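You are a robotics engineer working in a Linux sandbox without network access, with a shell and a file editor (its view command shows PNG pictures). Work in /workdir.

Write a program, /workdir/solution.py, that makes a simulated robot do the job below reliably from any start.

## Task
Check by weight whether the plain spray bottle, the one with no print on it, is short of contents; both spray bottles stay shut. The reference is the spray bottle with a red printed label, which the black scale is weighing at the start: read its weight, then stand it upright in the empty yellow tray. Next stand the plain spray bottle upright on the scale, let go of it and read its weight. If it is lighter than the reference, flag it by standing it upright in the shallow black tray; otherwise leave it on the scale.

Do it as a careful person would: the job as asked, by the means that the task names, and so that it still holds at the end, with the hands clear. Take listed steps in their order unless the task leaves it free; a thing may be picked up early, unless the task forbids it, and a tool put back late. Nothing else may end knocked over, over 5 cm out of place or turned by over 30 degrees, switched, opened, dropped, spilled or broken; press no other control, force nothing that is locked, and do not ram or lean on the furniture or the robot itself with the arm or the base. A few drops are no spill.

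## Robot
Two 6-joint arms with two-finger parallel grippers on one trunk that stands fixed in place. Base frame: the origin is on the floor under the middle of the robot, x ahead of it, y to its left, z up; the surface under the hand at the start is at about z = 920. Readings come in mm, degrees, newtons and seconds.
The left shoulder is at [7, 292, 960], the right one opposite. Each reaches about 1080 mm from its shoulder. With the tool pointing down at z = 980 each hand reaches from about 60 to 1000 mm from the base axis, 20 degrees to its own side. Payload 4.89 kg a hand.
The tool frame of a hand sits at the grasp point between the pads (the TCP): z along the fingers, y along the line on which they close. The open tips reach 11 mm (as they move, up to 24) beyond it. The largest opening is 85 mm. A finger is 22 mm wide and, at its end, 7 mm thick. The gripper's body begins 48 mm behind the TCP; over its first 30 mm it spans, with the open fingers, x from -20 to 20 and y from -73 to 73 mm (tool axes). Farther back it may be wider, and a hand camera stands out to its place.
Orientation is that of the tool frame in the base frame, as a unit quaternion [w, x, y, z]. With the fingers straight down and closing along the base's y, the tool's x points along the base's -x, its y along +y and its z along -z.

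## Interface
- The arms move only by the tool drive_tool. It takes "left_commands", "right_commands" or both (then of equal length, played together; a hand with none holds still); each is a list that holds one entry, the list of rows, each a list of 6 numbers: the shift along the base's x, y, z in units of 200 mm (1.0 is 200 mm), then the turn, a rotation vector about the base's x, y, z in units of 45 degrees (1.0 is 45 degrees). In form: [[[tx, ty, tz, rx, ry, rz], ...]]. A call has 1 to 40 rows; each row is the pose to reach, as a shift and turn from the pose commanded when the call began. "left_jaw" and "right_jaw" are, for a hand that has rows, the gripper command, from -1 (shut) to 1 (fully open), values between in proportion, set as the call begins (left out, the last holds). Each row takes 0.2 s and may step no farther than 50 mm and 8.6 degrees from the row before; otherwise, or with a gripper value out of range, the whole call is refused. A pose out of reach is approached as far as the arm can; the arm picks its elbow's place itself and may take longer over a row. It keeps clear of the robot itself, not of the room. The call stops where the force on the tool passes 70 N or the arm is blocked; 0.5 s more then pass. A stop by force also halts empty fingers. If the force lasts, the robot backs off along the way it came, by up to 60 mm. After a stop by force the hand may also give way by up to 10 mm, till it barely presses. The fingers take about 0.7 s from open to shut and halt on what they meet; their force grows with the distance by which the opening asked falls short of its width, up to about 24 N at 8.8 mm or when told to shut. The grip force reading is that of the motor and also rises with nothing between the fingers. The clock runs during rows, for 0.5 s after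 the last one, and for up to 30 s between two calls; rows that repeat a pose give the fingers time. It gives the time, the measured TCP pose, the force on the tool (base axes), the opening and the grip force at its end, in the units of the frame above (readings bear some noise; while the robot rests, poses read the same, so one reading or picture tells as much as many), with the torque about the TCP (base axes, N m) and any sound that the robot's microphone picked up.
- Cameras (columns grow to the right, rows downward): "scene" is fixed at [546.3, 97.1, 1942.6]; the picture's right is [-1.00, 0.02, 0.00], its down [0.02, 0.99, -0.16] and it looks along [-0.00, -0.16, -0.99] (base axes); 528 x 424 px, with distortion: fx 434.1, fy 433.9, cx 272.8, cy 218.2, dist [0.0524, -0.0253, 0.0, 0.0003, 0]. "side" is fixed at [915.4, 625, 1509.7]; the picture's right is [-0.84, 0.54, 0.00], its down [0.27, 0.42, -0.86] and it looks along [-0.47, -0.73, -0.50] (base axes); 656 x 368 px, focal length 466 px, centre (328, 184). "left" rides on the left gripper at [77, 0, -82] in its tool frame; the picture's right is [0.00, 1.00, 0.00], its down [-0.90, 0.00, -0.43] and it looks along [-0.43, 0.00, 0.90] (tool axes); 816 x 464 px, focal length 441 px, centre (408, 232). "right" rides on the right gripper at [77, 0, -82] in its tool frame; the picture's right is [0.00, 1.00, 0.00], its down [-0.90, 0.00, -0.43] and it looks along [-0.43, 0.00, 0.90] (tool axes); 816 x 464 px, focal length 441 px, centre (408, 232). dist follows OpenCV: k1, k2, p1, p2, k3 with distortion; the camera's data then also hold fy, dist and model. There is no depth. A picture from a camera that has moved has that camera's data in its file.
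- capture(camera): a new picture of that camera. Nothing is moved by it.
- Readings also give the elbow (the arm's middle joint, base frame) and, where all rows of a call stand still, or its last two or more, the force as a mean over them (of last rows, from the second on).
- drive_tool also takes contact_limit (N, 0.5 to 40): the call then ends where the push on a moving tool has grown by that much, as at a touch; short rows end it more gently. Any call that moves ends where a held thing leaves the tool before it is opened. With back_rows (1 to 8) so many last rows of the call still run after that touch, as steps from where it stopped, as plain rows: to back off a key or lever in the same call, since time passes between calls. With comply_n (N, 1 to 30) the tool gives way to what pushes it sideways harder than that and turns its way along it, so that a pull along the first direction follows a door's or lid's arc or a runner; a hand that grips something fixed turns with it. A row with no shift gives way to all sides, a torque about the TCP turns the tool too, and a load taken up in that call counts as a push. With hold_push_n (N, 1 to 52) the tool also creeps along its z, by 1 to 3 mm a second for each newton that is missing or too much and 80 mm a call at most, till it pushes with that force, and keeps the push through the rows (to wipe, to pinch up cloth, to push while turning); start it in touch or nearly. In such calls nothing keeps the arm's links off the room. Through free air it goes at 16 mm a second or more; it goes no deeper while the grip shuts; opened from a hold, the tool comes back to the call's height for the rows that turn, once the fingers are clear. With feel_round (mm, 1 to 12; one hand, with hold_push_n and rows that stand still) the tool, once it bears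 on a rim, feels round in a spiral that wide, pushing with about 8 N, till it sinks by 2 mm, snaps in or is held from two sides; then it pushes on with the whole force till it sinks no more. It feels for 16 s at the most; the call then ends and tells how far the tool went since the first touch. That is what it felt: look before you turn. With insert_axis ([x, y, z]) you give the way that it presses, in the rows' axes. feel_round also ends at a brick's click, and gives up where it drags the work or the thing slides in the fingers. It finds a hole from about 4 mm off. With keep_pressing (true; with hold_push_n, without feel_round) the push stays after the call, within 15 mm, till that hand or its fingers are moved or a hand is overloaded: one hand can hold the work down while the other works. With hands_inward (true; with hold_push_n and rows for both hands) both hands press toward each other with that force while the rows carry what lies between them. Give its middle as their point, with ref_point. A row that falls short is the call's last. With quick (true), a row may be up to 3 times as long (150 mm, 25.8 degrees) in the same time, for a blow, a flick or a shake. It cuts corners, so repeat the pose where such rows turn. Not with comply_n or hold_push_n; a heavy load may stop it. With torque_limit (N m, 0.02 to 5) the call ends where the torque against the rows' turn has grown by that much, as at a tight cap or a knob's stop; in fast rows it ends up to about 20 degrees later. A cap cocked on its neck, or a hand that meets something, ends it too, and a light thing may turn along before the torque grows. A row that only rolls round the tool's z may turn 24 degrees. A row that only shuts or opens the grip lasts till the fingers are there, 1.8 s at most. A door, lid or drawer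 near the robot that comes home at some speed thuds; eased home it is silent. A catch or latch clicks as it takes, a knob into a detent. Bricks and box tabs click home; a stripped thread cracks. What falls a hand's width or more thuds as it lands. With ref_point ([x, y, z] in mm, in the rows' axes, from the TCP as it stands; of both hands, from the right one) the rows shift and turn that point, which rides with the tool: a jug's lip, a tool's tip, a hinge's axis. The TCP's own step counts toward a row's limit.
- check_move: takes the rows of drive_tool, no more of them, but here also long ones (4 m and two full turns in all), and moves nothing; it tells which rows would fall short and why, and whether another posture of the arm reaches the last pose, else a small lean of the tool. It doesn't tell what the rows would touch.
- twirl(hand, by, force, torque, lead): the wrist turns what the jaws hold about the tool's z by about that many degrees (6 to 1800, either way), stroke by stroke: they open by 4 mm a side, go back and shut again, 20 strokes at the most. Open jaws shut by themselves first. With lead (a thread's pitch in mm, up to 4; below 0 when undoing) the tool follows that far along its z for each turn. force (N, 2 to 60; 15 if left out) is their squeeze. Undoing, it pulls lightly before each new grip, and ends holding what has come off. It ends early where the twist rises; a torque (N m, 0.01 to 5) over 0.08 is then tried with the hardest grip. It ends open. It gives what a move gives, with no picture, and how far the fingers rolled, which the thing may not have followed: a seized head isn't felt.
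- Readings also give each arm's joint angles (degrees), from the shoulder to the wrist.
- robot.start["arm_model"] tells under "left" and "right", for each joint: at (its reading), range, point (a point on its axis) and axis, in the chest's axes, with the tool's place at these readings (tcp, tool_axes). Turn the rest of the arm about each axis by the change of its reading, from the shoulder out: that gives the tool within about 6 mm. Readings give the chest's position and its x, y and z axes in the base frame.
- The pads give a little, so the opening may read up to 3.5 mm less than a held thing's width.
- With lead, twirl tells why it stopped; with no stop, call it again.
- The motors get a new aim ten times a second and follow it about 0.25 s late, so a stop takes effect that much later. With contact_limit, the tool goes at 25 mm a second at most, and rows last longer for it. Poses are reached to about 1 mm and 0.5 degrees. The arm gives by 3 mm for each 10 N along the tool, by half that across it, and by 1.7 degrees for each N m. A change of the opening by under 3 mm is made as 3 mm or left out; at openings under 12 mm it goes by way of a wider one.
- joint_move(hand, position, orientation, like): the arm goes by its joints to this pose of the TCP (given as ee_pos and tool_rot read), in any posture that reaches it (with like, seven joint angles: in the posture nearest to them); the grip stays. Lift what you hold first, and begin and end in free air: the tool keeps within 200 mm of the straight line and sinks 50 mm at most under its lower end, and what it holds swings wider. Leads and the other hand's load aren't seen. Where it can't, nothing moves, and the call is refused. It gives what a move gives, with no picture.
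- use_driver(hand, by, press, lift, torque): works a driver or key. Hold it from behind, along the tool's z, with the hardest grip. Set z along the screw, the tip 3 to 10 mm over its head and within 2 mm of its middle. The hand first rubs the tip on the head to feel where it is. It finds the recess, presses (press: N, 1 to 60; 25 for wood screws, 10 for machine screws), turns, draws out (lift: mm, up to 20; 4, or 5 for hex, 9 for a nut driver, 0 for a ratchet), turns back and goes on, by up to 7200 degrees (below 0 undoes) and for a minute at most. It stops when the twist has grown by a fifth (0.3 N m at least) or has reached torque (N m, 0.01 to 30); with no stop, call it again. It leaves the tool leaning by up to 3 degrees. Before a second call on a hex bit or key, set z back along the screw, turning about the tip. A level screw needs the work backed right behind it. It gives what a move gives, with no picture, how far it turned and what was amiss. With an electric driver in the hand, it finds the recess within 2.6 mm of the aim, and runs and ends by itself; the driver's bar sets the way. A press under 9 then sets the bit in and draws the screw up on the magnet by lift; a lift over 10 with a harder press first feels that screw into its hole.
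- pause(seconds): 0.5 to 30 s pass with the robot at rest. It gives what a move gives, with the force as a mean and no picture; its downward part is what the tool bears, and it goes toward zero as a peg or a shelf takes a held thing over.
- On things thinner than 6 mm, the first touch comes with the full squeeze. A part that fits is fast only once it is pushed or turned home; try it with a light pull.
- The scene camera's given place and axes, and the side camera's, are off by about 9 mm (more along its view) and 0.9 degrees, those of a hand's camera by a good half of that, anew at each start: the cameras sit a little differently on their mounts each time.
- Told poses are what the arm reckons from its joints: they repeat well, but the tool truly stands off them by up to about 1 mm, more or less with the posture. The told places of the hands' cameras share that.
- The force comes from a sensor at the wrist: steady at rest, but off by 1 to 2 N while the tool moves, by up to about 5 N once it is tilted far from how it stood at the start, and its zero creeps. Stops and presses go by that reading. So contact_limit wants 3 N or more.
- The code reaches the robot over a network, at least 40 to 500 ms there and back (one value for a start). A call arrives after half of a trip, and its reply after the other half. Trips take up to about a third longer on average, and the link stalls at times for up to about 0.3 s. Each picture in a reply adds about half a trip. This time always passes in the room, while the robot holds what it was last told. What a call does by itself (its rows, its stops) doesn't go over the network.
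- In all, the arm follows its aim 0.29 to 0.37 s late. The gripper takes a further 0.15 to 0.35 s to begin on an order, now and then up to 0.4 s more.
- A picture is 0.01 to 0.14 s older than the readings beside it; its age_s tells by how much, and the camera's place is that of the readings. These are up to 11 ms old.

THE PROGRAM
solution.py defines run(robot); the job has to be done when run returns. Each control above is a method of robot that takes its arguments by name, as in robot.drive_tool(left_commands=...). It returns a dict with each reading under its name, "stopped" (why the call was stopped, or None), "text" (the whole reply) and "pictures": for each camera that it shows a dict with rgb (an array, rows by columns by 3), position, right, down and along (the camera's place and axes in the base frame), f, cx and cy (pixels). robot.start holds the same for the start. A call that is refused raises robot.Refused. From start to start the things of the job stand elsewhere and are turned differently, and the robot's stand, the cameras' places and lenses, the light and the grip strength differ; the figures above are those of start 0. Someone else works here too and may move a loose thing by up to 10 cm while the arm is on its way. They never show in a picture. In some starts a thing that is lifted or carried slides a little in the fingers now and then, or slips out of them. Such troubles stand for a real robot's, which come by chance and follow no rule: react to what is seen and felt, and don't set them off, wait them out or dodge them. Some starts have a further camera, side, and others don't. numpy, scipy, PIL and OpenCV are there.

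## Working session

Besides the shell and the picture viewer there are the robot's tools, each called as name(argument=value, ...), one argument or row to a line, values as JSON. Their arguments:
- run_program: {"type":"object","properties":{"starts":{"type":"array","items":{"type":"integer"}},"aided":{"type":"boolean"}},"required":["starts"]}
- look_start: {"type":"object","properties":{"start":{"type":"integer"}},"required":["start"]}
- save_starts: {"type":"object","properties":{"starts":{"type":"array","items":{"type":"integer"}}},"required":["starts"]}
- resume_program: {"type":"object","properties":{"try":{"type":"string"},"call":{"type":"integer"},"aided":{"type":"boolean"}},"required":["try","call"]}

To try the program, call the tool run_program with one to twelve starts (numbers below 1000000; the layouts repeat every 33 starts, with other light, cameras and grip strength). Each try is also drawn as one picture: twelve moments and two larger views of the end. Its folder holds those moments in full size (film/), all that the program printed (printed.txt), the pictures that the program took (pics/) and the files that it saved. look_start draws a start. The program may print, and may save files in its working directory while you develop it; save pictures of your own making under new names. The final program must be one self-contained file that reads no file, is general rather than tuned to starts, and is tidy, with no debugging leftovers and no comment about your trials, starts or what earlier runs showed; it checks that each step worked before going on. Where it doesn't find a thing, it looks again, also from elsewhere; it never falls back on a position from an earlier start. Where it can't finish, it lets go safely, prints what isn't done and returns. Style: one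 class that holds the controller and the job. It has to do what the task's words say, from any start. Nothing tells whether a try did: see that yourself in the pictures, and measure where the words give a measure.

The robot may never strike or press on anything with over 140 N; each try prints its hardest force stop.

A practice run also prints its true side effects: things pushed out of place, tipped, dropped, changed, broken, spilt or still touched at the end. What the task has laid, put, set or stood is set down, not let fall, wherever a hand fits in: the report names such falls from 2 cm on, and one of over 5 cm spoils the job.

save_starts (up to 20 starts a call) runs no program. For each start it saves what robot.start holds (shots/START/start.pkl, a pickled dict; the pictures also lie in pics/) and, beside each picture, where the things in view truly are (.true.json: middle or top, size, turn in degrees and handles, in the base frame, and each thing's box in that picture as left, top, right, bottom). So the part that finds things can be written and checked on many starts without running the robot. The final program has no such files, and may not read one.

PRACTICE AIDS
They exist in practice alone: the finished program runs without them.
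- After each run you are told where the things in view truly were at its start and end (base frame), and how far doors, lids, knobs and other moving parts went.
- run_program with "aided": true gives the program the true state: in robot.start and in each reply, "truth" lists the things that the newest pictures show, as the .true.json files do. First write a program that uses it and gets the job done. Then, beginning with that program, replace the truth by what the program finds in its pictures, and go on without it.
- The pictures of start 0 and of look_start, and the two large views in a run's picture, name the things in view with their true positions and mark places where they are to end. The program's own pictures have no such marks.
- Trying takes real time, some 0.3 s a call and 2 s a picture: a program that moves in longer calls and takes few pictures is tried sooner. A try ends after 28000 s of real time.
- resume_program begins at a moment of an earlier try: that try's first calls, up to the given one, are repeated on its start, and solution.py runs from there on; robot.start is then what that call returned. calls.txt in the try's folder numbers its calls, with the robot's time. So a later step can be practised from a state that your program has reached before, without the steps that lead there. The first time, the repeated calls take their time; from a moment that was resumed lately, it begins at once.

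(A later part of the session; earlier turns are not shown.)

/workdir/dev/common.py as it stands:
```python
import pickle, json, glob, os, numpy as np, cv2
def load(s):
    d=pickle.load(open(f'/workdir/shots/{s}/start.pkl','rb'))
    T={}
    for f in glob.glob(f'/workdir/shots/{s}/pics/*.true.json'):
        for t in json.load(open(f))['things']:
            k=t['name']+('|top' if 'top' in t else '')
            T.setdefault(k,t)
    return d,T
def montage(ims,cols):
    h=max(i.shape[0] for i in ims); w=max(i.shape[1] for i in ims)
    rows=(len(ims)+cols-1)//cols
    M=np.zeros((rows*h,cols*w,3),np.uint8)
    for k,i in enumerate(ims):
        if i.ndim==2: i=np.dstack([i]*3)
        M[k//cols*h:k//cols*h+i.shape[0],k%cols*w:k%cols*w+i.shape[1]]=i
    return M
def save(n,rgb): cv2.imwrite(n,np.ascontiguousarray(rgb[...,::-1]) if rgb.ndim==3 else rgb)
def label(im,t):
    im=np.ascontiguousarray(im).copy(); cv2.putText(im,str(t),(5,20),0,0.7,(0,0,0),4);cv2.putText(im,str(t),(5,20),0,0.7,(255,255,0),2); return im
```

View /workdir/dev/m0.png

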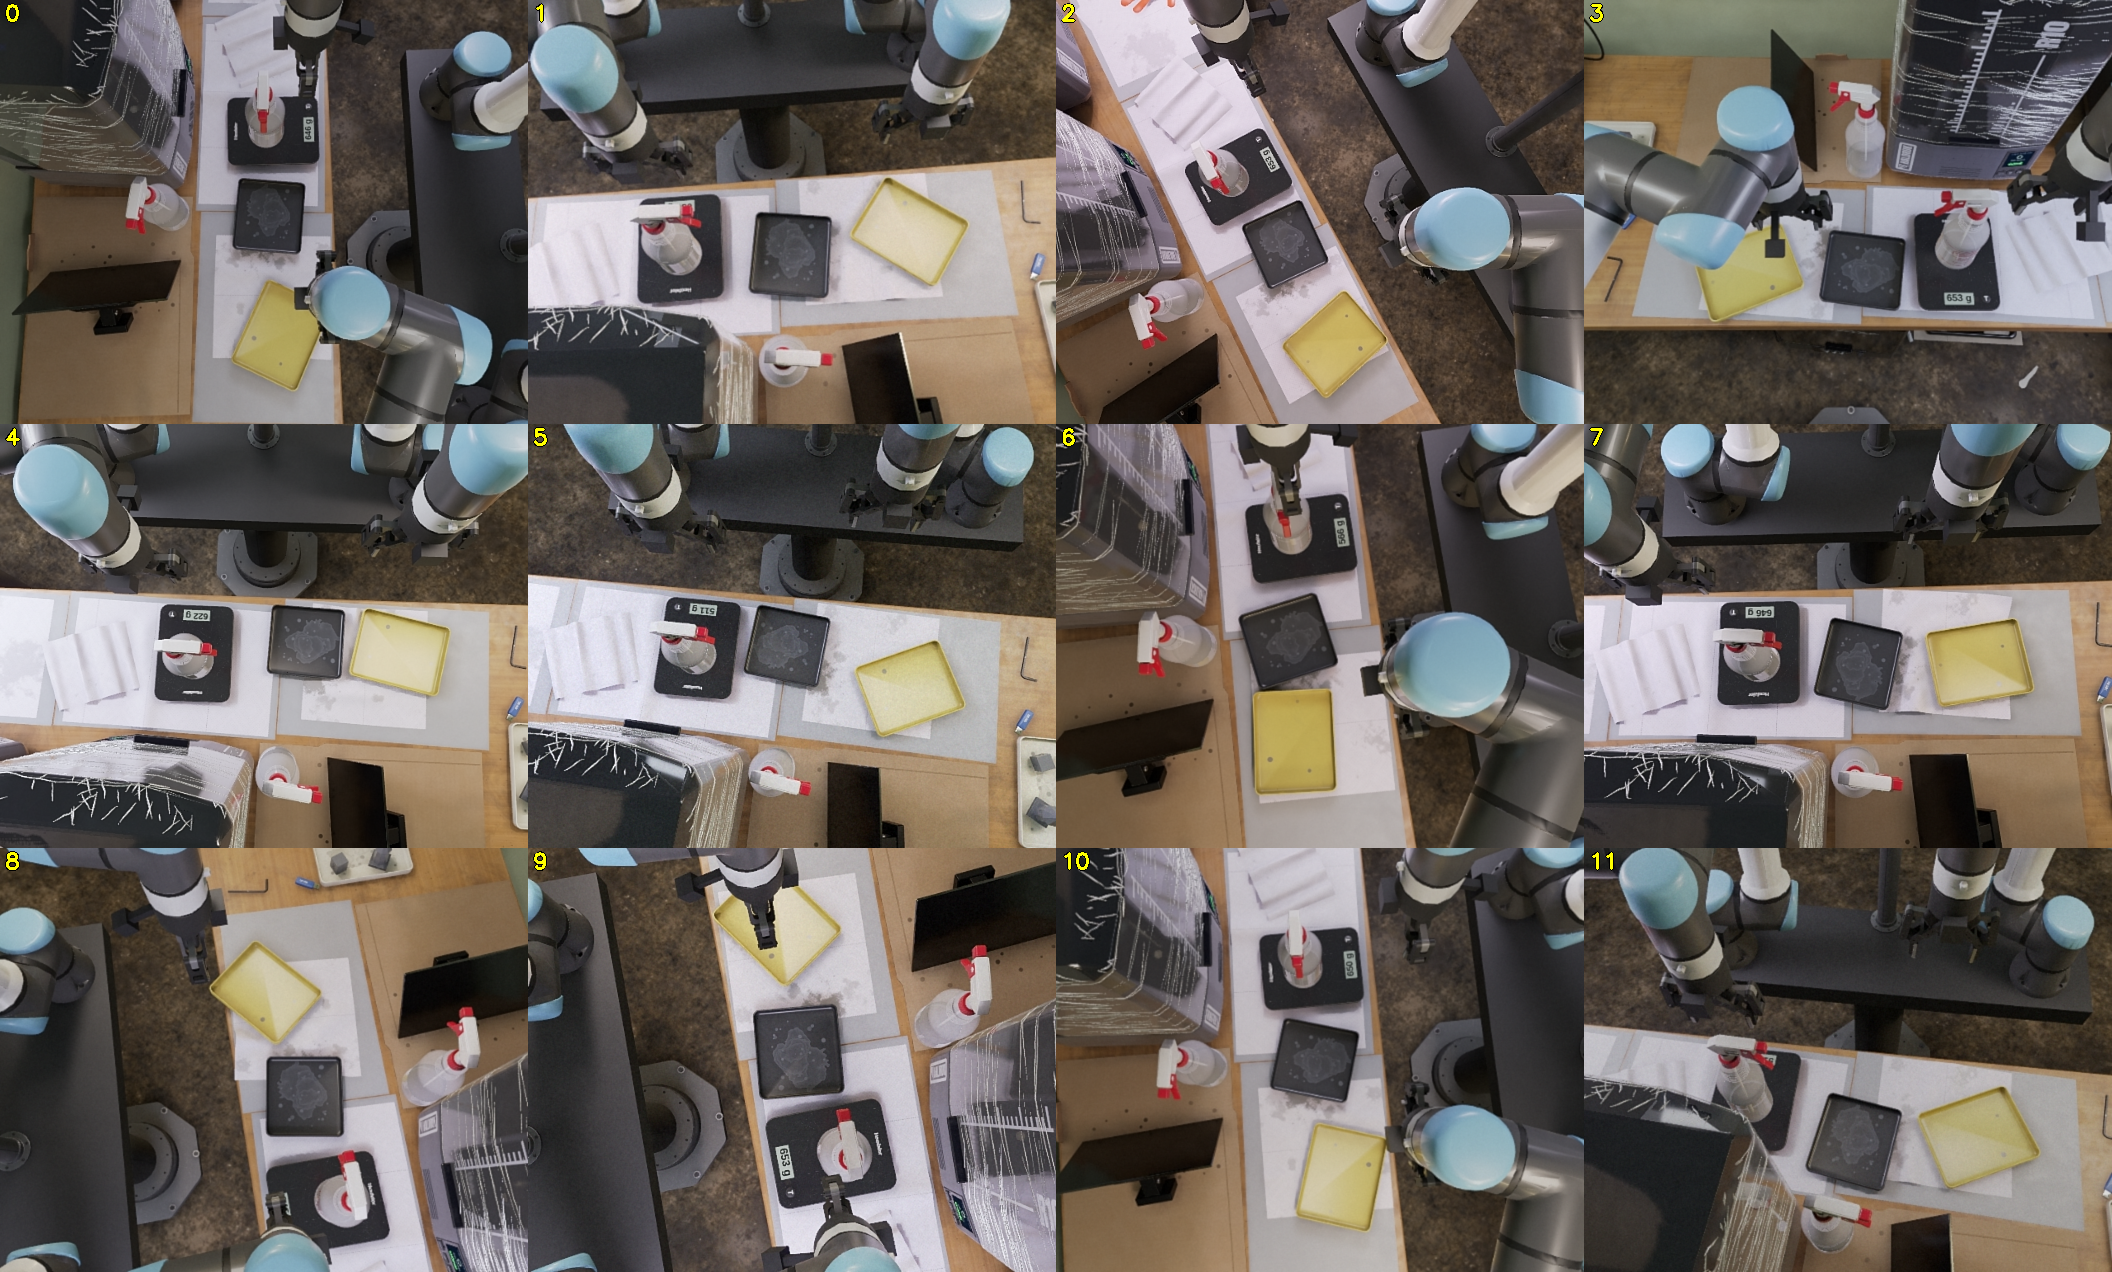

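View /workdir/dev/m1.png

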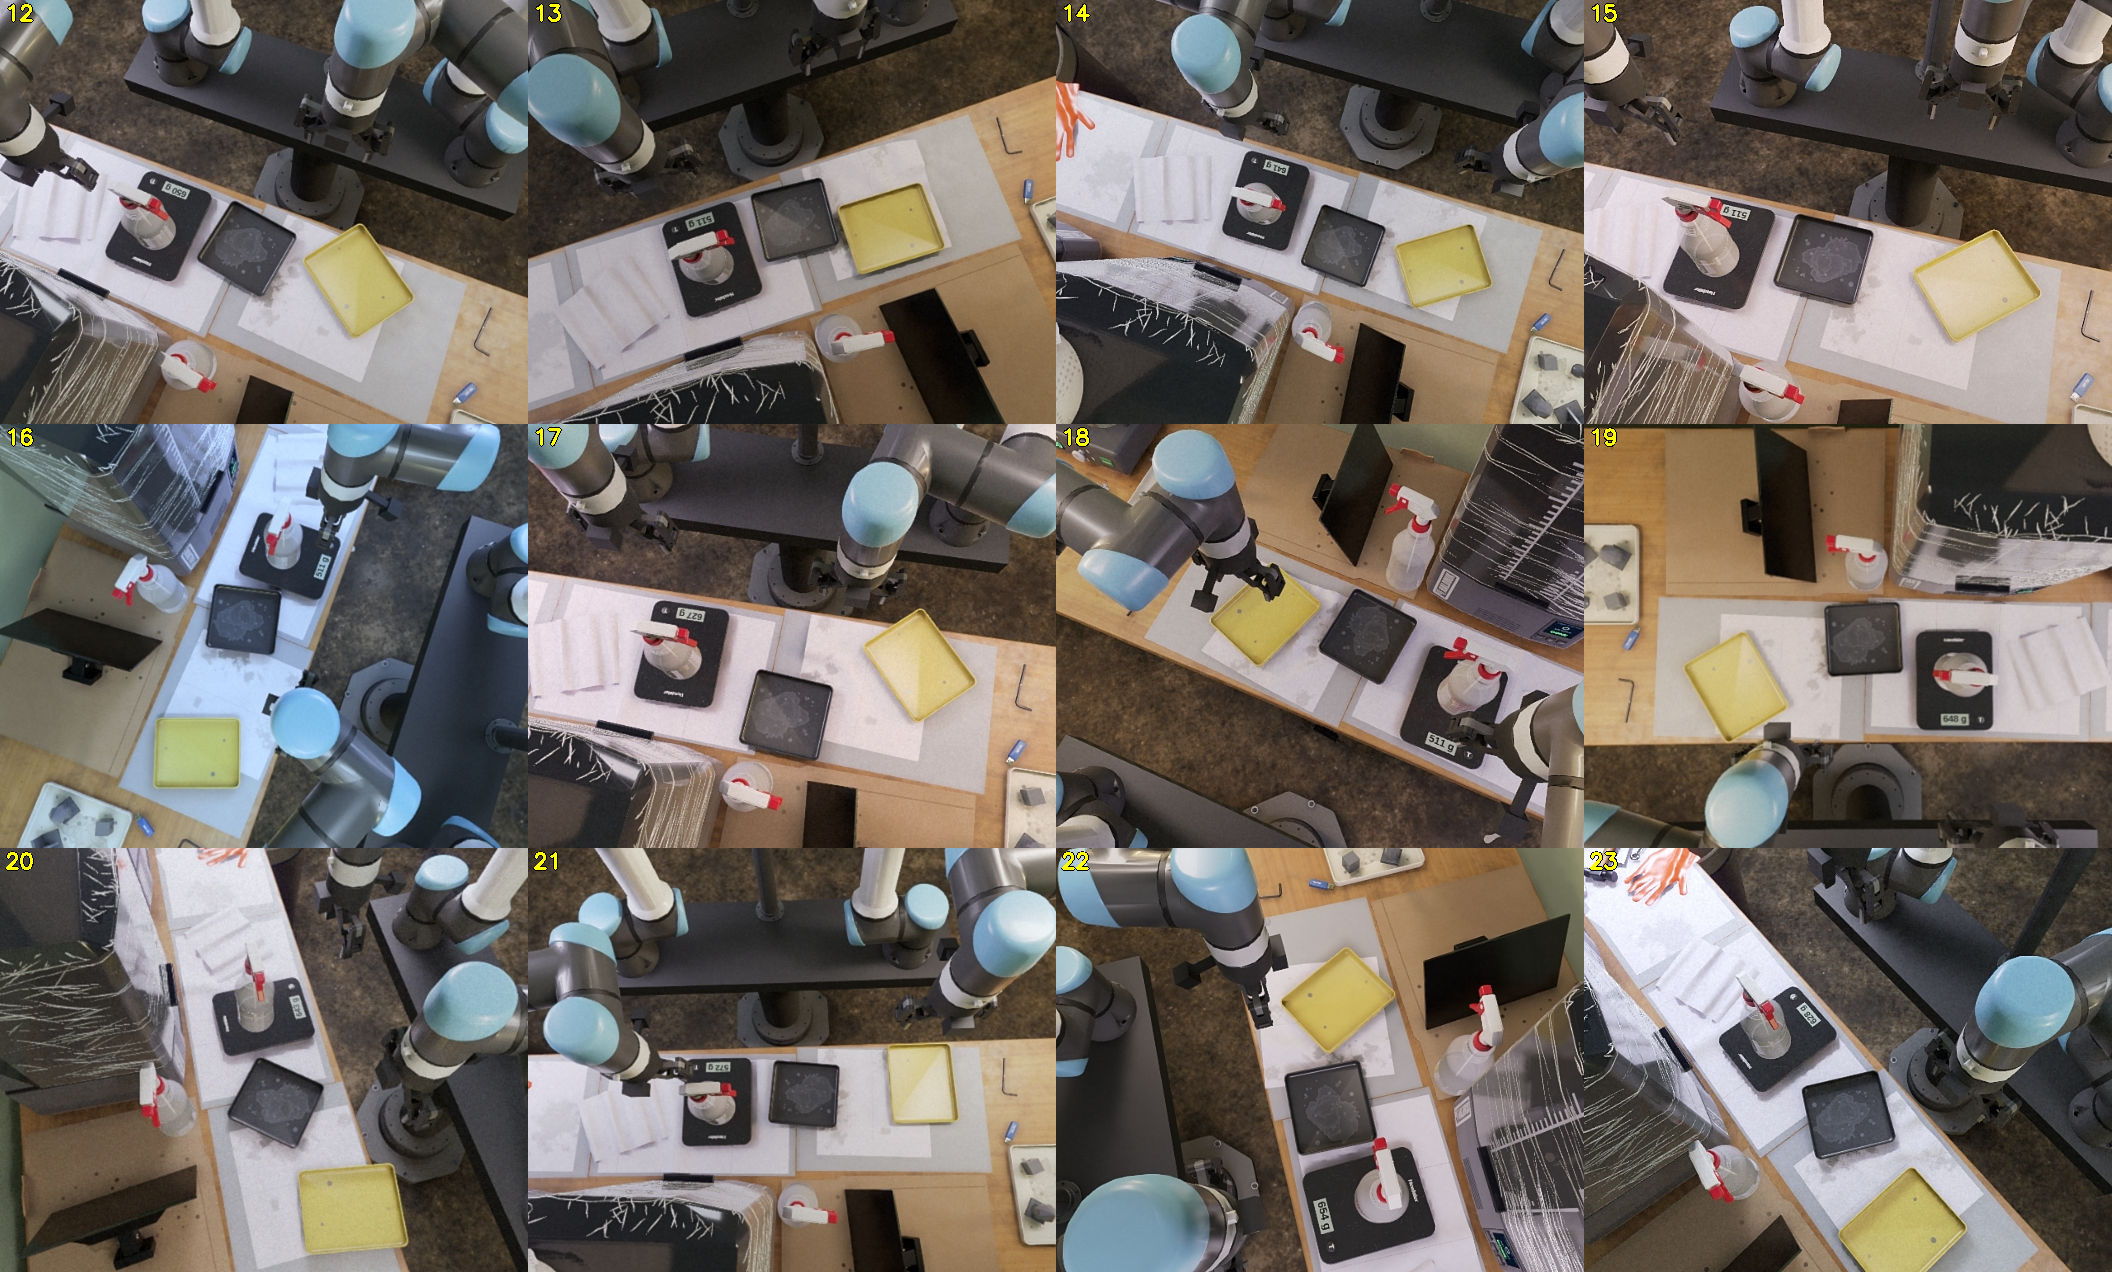

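View /workdir/dev/m2.png

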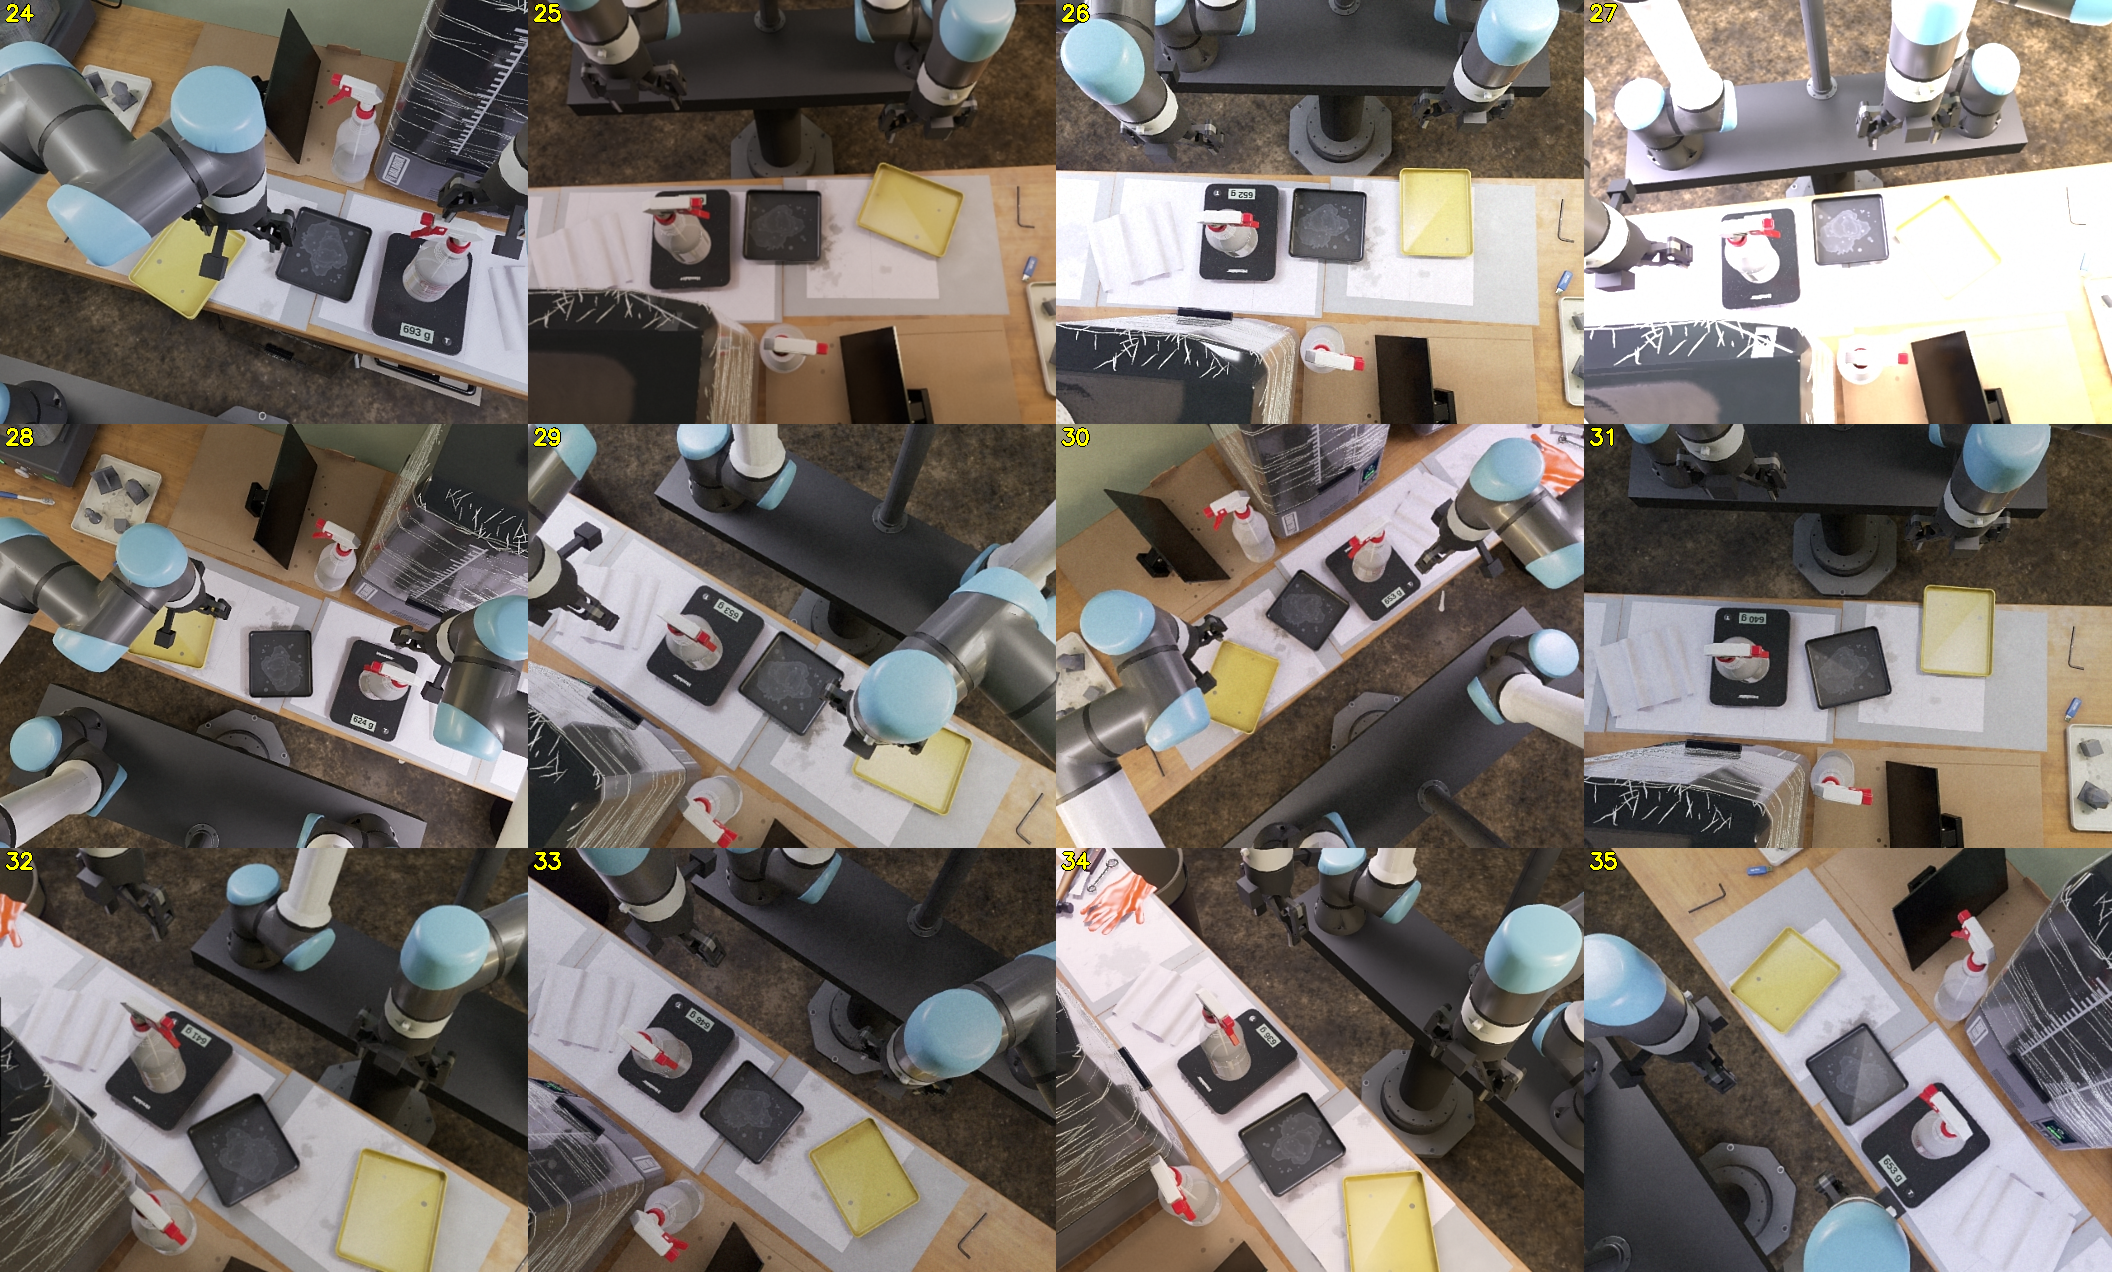

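```bash
cd /workdir/dev; python3 -c "
from common import *
for s in range(40):
    d,T=load(s)
    print(s,d['left_ee_pos'],d['left_tool_rot'],d['right_ee_pos'],d['right_tool_rot'],{k:(round(p['f']),p['rgb'].shape[1],'dist' in p) for k,p in d['pictures'].items()}, d['pictures']['scene']['position'].round())
" | cut -c1-290 | head -24;  python3 -c "
from common import *
save('m0.png',montage([label(load(s)[0]['pictures']['side']['rgb'],s) for s in [0,1,2,3,4,5,6,16,27]],3))
save('m1.png',montage([label(load(s)[0]['pictures']['right']['rgb'],s) for s in [0,1,3,6,16,27]],2))
"
```

```text
0 [461.7, 108.9, 1189.1] [0.0, 0.0, 1.0, 0.0] [485.2, -280.4, 1239.8] [0.0, -0.002, 1.0, 0.0] {'scene': (434, 528, True), 'right': (441, 816, False), 'left': (441, 816, False), 'side': (466, 656, False)} [ 546.   97. 1943.]
1 [497.5, 257.7, 1182.5] [0.0, 0.0, 1.0, 0.0] [534.5, -169.7, 1188.6] [0.0, 0.0, 1.0, 0.0] {'scene': (489, 528, True), 'right': (441, 816, False), 'left': (441, 816, False), 'side': (405, 656, False)} [ 867.   26. 1913.]
2 [378.0, 89.6, 1277.5] [0.0, 0.0, 1.0, 0.0] [465.4, -311.5, 1233.9] [0.0, 0.0, 1.0, 0.0] {'scene': (417, 528, True), 'right': (441, 816, False), 'left': (441, 816, False), 'side': (484, 656, False)} [ 512.   55. 1932.]
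3 [464.4, 96.4, 1192.9] [0.0, 0.0, 1.0, -0.001] [469.4, -306.5, 1245.6] [0.0, -0.001, 1.0, 0.0] {'scene': (461, 528, True), 'right': (441, 816, False), 'left': (441, 816, False), 'side': (436, 656, False)} [ 170.  -13. 1872.]
4 [405.1, 246.5, 1274.8] [0.0, 0.0, 1.0, 0.0] [447.5, -157.0, 1237.3] [0.0, 0.0, 1.0, 0.0] {'scene': (431, 528, True), 'right': (441, 816, False), 'left': (441, 816, False), 'side': (506, 656, False)} [ 638.   59. 1928.]
5 [369.8, 116.7, 1263.5] [0.0, 0.001, 1.0, 0.0] [432.5, -195.8, 1259.4] [-0.001, 0.001, 1.0, 0.0] {'scene': (451, 528, True), 'right': (441, 816, False), 'left': (441, 816, False), 'side': (419, 656, False)} [ 708.   19. 1916.]
6 [385.5, 48.4, 1264.4] [0.0, 0.0, 1.0, -0.001] [491.8, -269.6, 1224.8] [-0.002, 0.0, 1.0, -0.001] {'scene': (468, 528, True), 'right': (441, 816, False), 'left': (441, 816, False), 'side': (506, 656, False)} [ 479.   67. 1886.]
7 [384.4, 53.2, 1272.1] [0.0, 0.0, 1.0, 0.0] [432.6, -355.9, 1207.1] [0.0, 0.001, 1.0, 0.0] {'scene': (467, 528, True), 'right': (441, 816, False), 'left': (441, 816, False), 'side': (506, 656, False)} [ 666.  -86. 1912.]
8 [437.7, 182.4, 1244.2] [-0.001, 0.0, 1.0, 0.0] [492.1, -267.5, 1188.3] [-0.001, 0.0, 1.0, 0.0] {'scene': (470, 528, True), 'right': (441, 816, False), 'left': (441, 816, False), 'side': (506, 656, False)} [ 498. -195. 1920.]
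9 [500.3, 252.9, 1190.7] [0.0, 0.0, 1.0, 0.0] [521.9, -204.6, 1202.1] [0.0, 0.0, 1.0, 0.0] {'scene': (529, 528, True), 'right': (441, 816, False), 'left': (441, 816, False), 'side': (506, 656, False)} [ 502.  -44. 1926.]
10 [457.4, 126.1, 1215.0] [0.0, 0.0, 1.0, 0.0] [435.5, -186.4, 1250.7] [0.0, -0.001, 1.0, 0.0] {'scene': (460, 528, True), 'right': (441, 816, False), 'left': (441, 816, False), 'side': (497, 656, False)} [ 579.   73. 1938.]
11 [371.1, 111.0, 1243.0] [0.0, 0.001, 1.0, 0.0] [510.1, -232.2, 1204.5] [0.0, 0.0, 1.0, 0.0] {'scene': (488, 528, True), 'right': (441, 816, False), 'left': (441, 816, False), 'side': (380, 656, False)} [ 895.   33. 1869.]
12 [377.4, 89.7, 1255.5] [0.0, 0.0, 1.0, 0.0] [568.7, -322.5, 1203.1] [0.0, 0.001, 1.0, 0.0] {'scene': (466, 528, True), 'right': (441, 816, False), 'left': (441, 816, False), 'side': (500, 656, False)} [ 731.  115. 1929.]
13 [383.9, 58.3, 1209.6] [0.0, 0.0, 1.0, 0.0] [489.8, -272.8, 1202.6] [0.0, 0.0, 1.0, 0.0] {'scene': (423, 528, True), 'right': (441, 816, False), 'left': (441, 816, False), 'side': (399, 656, False)} [ 752. -125. 1871.]
14 [452.5, 142.3, 1218.0] [0.0, 0.0, 1.0, 0.0] [476.5, -295.0, 1196.3] [0.0, 0.0, 1.0, 0.0] {'scene': (411, 528, True), 'right': (441, 816, False), 'left': (441, 816, False), 'side': (423, 656, False)} [ 663.  -90. 1934.]
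15 [379.2, 80.1, 1229.2] [0.0, 0.001, 1.0, 0.0] [523.5, -397.5, 1235.7] [0.0, 0.0, 1.0, -0.001] {'scene': (510, 528, True), 'right': (441, 816, False), 'left': (441, 816, False), 'side': (506, 656, False)} [ 908.   43. 1912.]
16 [459.1, 119.3, 1197.5] [0.0, 0.0, 1.0, 0.0] [512.1, -226.6, 1225.9] [0.0, 0.0, 1.0, 0.0] {'scene': (425, 528, True), 'right': (441, 816, False), 'left': (441, 816, False), 'side': (432, 656, False)} [ 496.  101. 1944.]
17 [449.2, 153.4, 1209.0] [0.001, 0.0, 1.0, 0.0] [431.4, -196.6, 1248.0] [0.0, 0.0, 1.0, 0.0] {'scene': (478, 528, True), 'right': (441, 816, False), 'left': (441, 816, False), 'side': (506, 656, False)} [ 733.  102. 1952.]
18 [526.3, 192.7, 1189.3] [0.0, 0.0, 1.0, 0.0] [408.9, -239.3, 1272.0] [0.0, 0.0, 1.0, 0.0] {'scene': (447, 528, True), 'right': (441, 816, False), 'left': (441, 816, False), 'side': (423, 656, False)} [ 282.  -75. 1868.]
19 [450.8, 146.7, 1211.4] [0.0, 0.0, 1.0, 0.0] [358.4, -147.2, 1282.0] [0.0, 0.0, 1.0, 0.002] {'scene': (455, 528, True), 'right': (441, 816, False), 'left': (441, 816, False), 'side': (422, 656, False)} [ 598.   37. 1953.]
20 [448.5, 155.6, 1217.1] [0.0, -0.002, 1.0, 0.0] [446.0, -161.9, 1213.8] [0.0, 0.0, 1.0, 0.0] {'scene': (454, 528, True), 'right': (441, 816, False), 'left': (441, 816, False), 'side': (362, 656, False)} [ 706.  333. 1892.]
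21 [465.7, 311.9, 1274.7] [0.001, -0.001, 1.0, 0.0] [527.8, -188.7, 1183.6] [-0.001, 0.001, 1.0, 0.0] {'scene': (405, 528, True), 'right': (441, 816, False), 'left': (441, 816, False), 'side': (506, 656, False)} [ 695.   82. 1933.]
22 [446.9, 161.3, 1207.9] [0.0, 0.0, 1.0, 0.0] [352.7, -162.1, 1284.9] [0.0, 0.0, 1.0, 0.001] {'scene': (480, 528, True), 'right': (441, 816, False), 'left': (441, 816, False), 'side': (506, 656, False)} [ 477. -180. 1872.]
23 [429.3, 201.4, 1241.6] [0.001, 0.0, 1.0, -0.001] [360.8, -142.6, 1286.3] [0.0, 0.001, 1.0, 0.002] {'scene': (471, 528, True), 'right': (441, 816, False), 'left': (441, 816, False), 'side': (395, 656, False)} [ 677.  261. 1886.]
```

View /workdir/dev/m0.png

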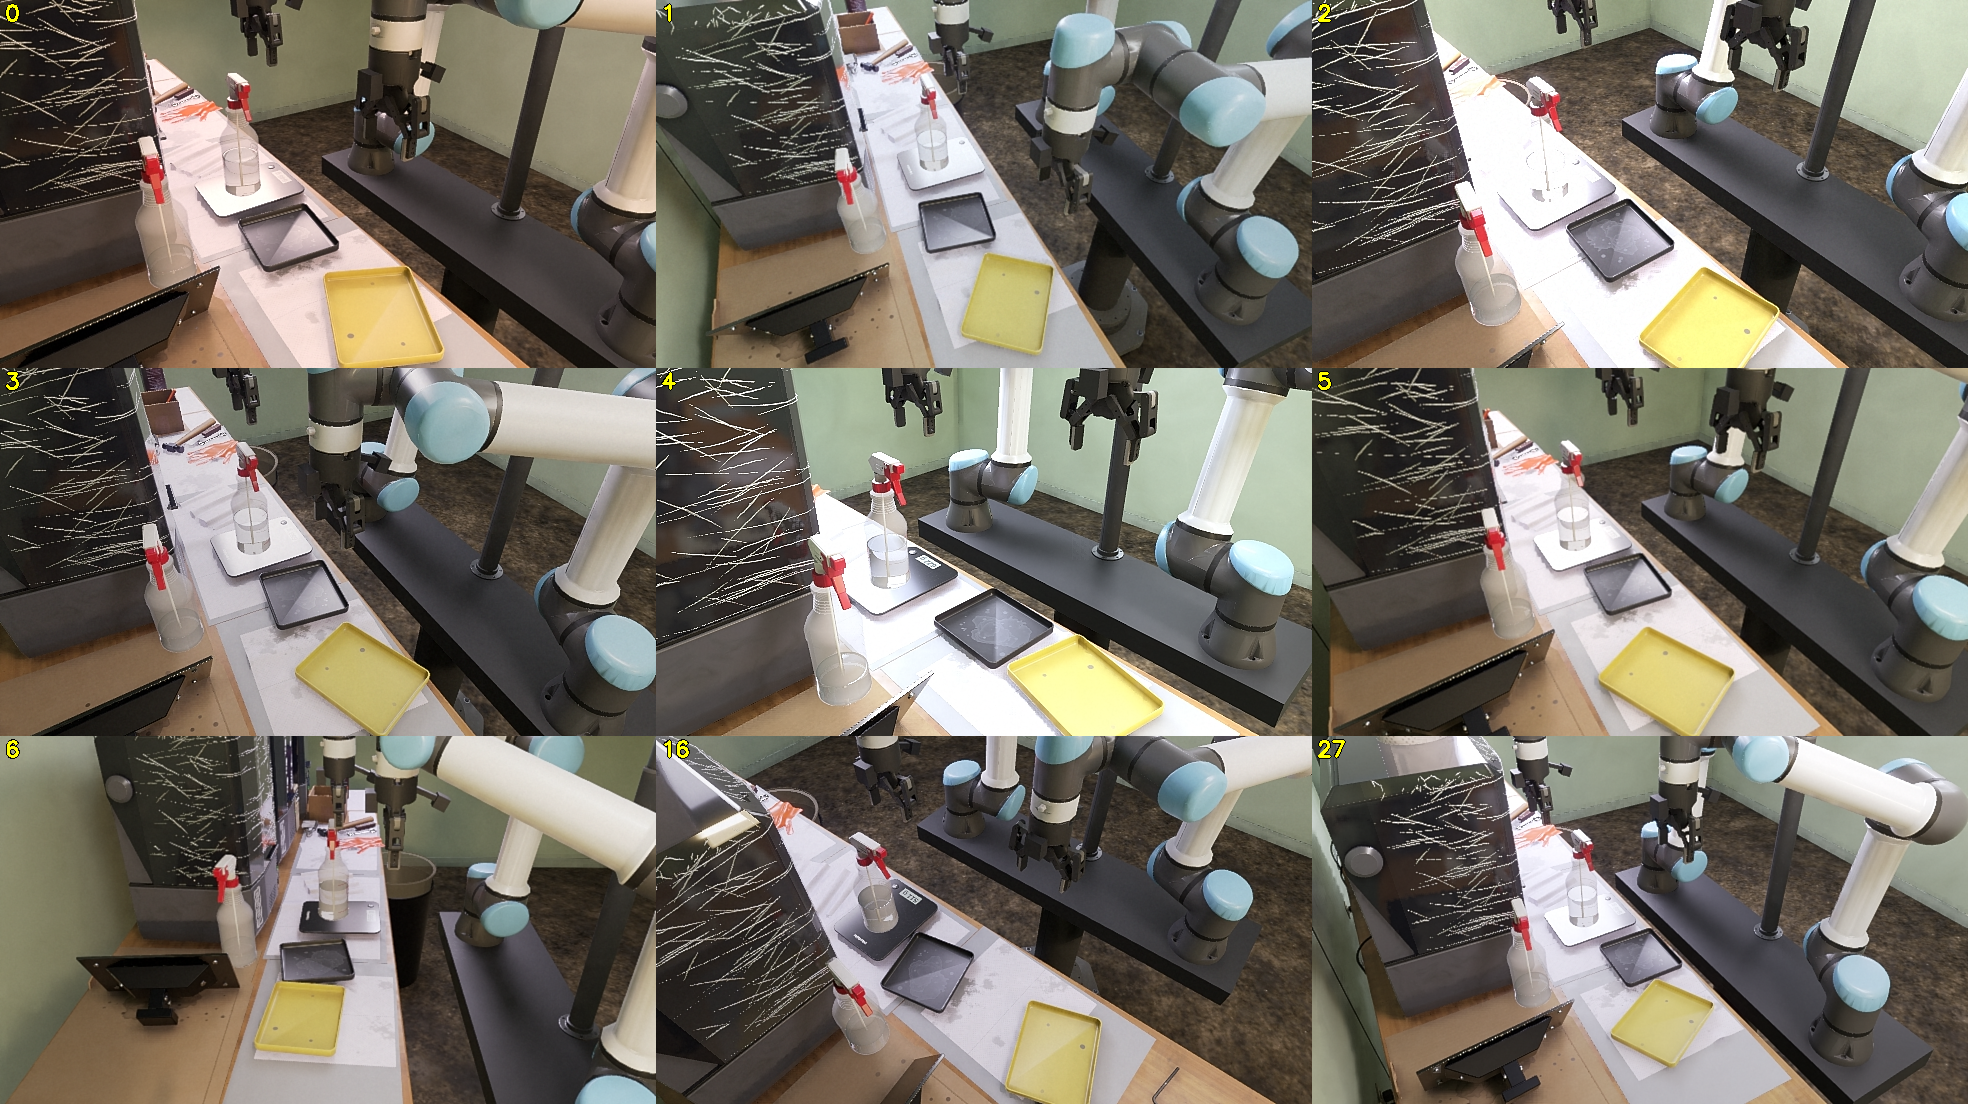

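View /workdir/dev/m1.png

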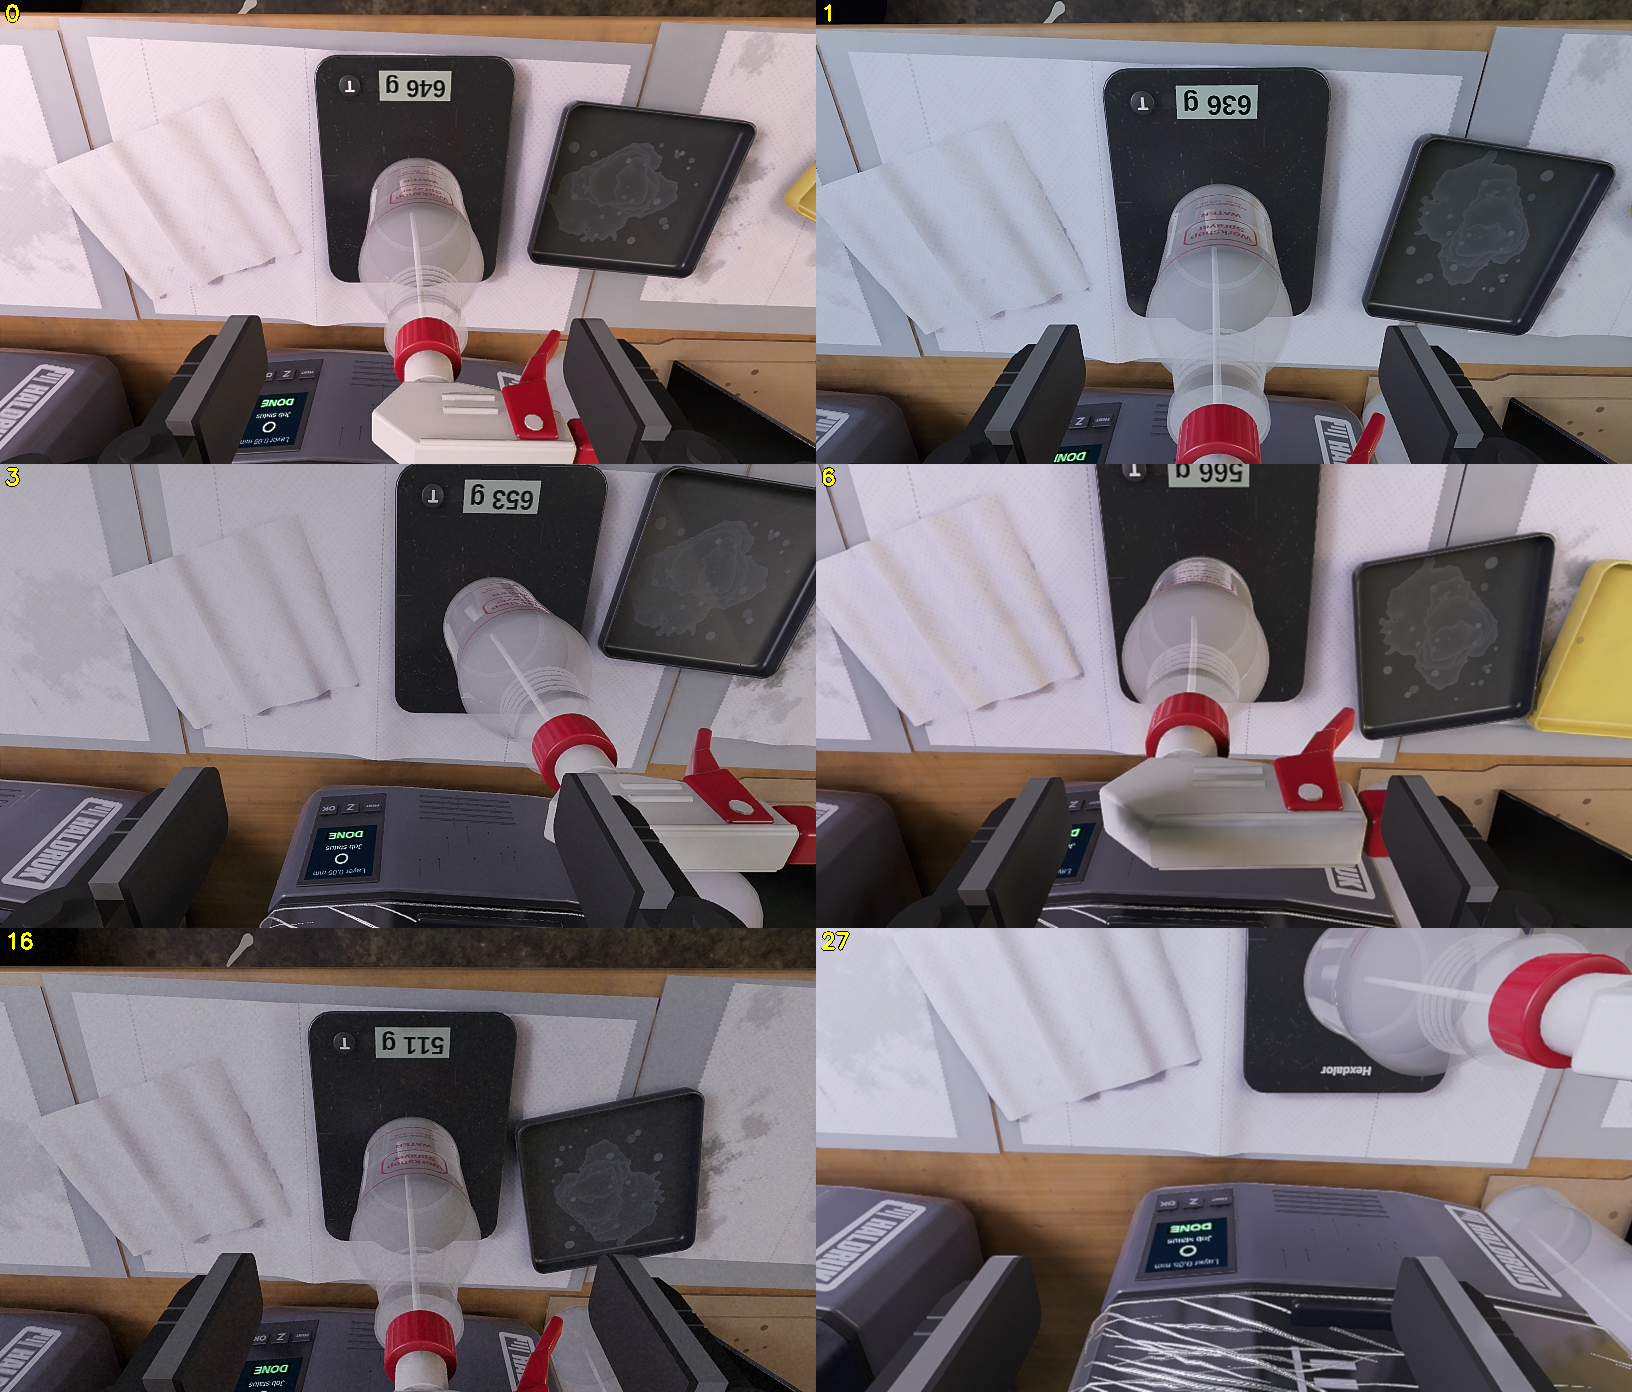

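```bash
cd /workdir; cat > dev/lib.py <<'E'
import numpy as np, pickle, json
from scipy.spatial.transform import Rotation as Rot
def aim(heading,dip):
    h,d=np.radians([heading,dip])
    z=np.array([np.cos(d)*np.cos(h),np.cos(d)*np.sin(h),-np.sin(d)]); y=np.array([-np.sin(h),np.cos(h),0])
    return Rot.from_matrix(np.column_stack([np.cross(y,z),y,z]))
class B:
    def __init__(s,robot):
        s.r=robot; s.now=dict(robot.start); s.truth={}; s.upd(robot.start); s.n=0
    def upd(s,o):
        s.now.update({k:v for k,v in o.items() if k!='pictures'})
        t=o.get('truth')
        if t:
            if isinstance(t,dict): t=t.get('things',t)
            for x in t:
                s.truth[x['name']+('|top' if 'top' in x else '')]=x
        return o
    def pose(s,h):
        return np.array(s.now[h+'_ee_pos'],float),Rot.from_quat(s.now[h+'_tool_rot'],scalar_first=True)
    def go(s,h,p=None,R=None,jaw=None,step=40,hold=0,**kw):
        p0,R0=s.pose(h)
        p=p0 if p is None else np.array(p,float); R=R0 if R is None else R
        rv=(R*R0.inv()).as_rotvec(degrees=True)
        n=max(1,int(np.ceil(max(np.linalg.norm(p-p0)/step,np.linalg.norm(rv)/7))))
        rows=[list(np.r_[(p-p0)*k/n/200,rv*k/n/45]) for k in range(1,n+1)]
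        rows+= [rows[-1]]*hold
        kw[h+'_commands']=[rows]
        if jaw is not None: kw[h+'_jaw']=jaw
        o=s.upd(s.r.drive_tool(**kw))
        print(h,'->',p.round(),'at',o[h+'_ee_pos'],'F',o[h+'_contact_force'],'M',o[h+'_moment'],'w',o[h+'_gripper_width'],o[h+'_finger_force'],'q',np.round(o[h+'_joint angles']).astype(int).tolist(),o['stopped'],'t',o['clock'],list(o['pictures']))
        return o
    def snap(s,c):
        o=s.upd(s.r.capture(camera=c)); return o['pictures'][c]
E
cat dev/lib.py > solution.py; cat >> solution.py <<'E'
def run(robot):
    b=B(robot)
    print(type(robot.start['truth']), list(b.truth))
    L=np.array(b.truth['labelled spray bottle']['centre']); P=np.array(b.truth['plain spray bottle']['centre'])
    p,R=b.pose('right')
    b.go('right',[p[0]-100,p[1],1300])
    o=b.go('right',[L[0]-200,L[1],1120],aim(0,25.5))
    print(o['text'])
    b.snap('right')
    b.go('right',[L[0]-120,L[1],1140]); b.snap('right')
    b.go('left',[380,200,1300])
    b.go('left',[L[0]-170,L[1]+330,1200],aim(-90,25.5)); b.snap('left'); b.snap('side'); b.snap('scene')
    b.go('left',[380,300,1300],aim(0,90))
    b.go('right',[L[0]-150,P[1],1140]); b.snap('right')
    b.go('right',[P[0]-200,P[1],1120]); b.snap('right')
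    b.go('right',[P[0]-120,P[1],1120]); b.snap('right');  b.snap('side'); b.snap('scene')
E
```

```text
(no output)
```

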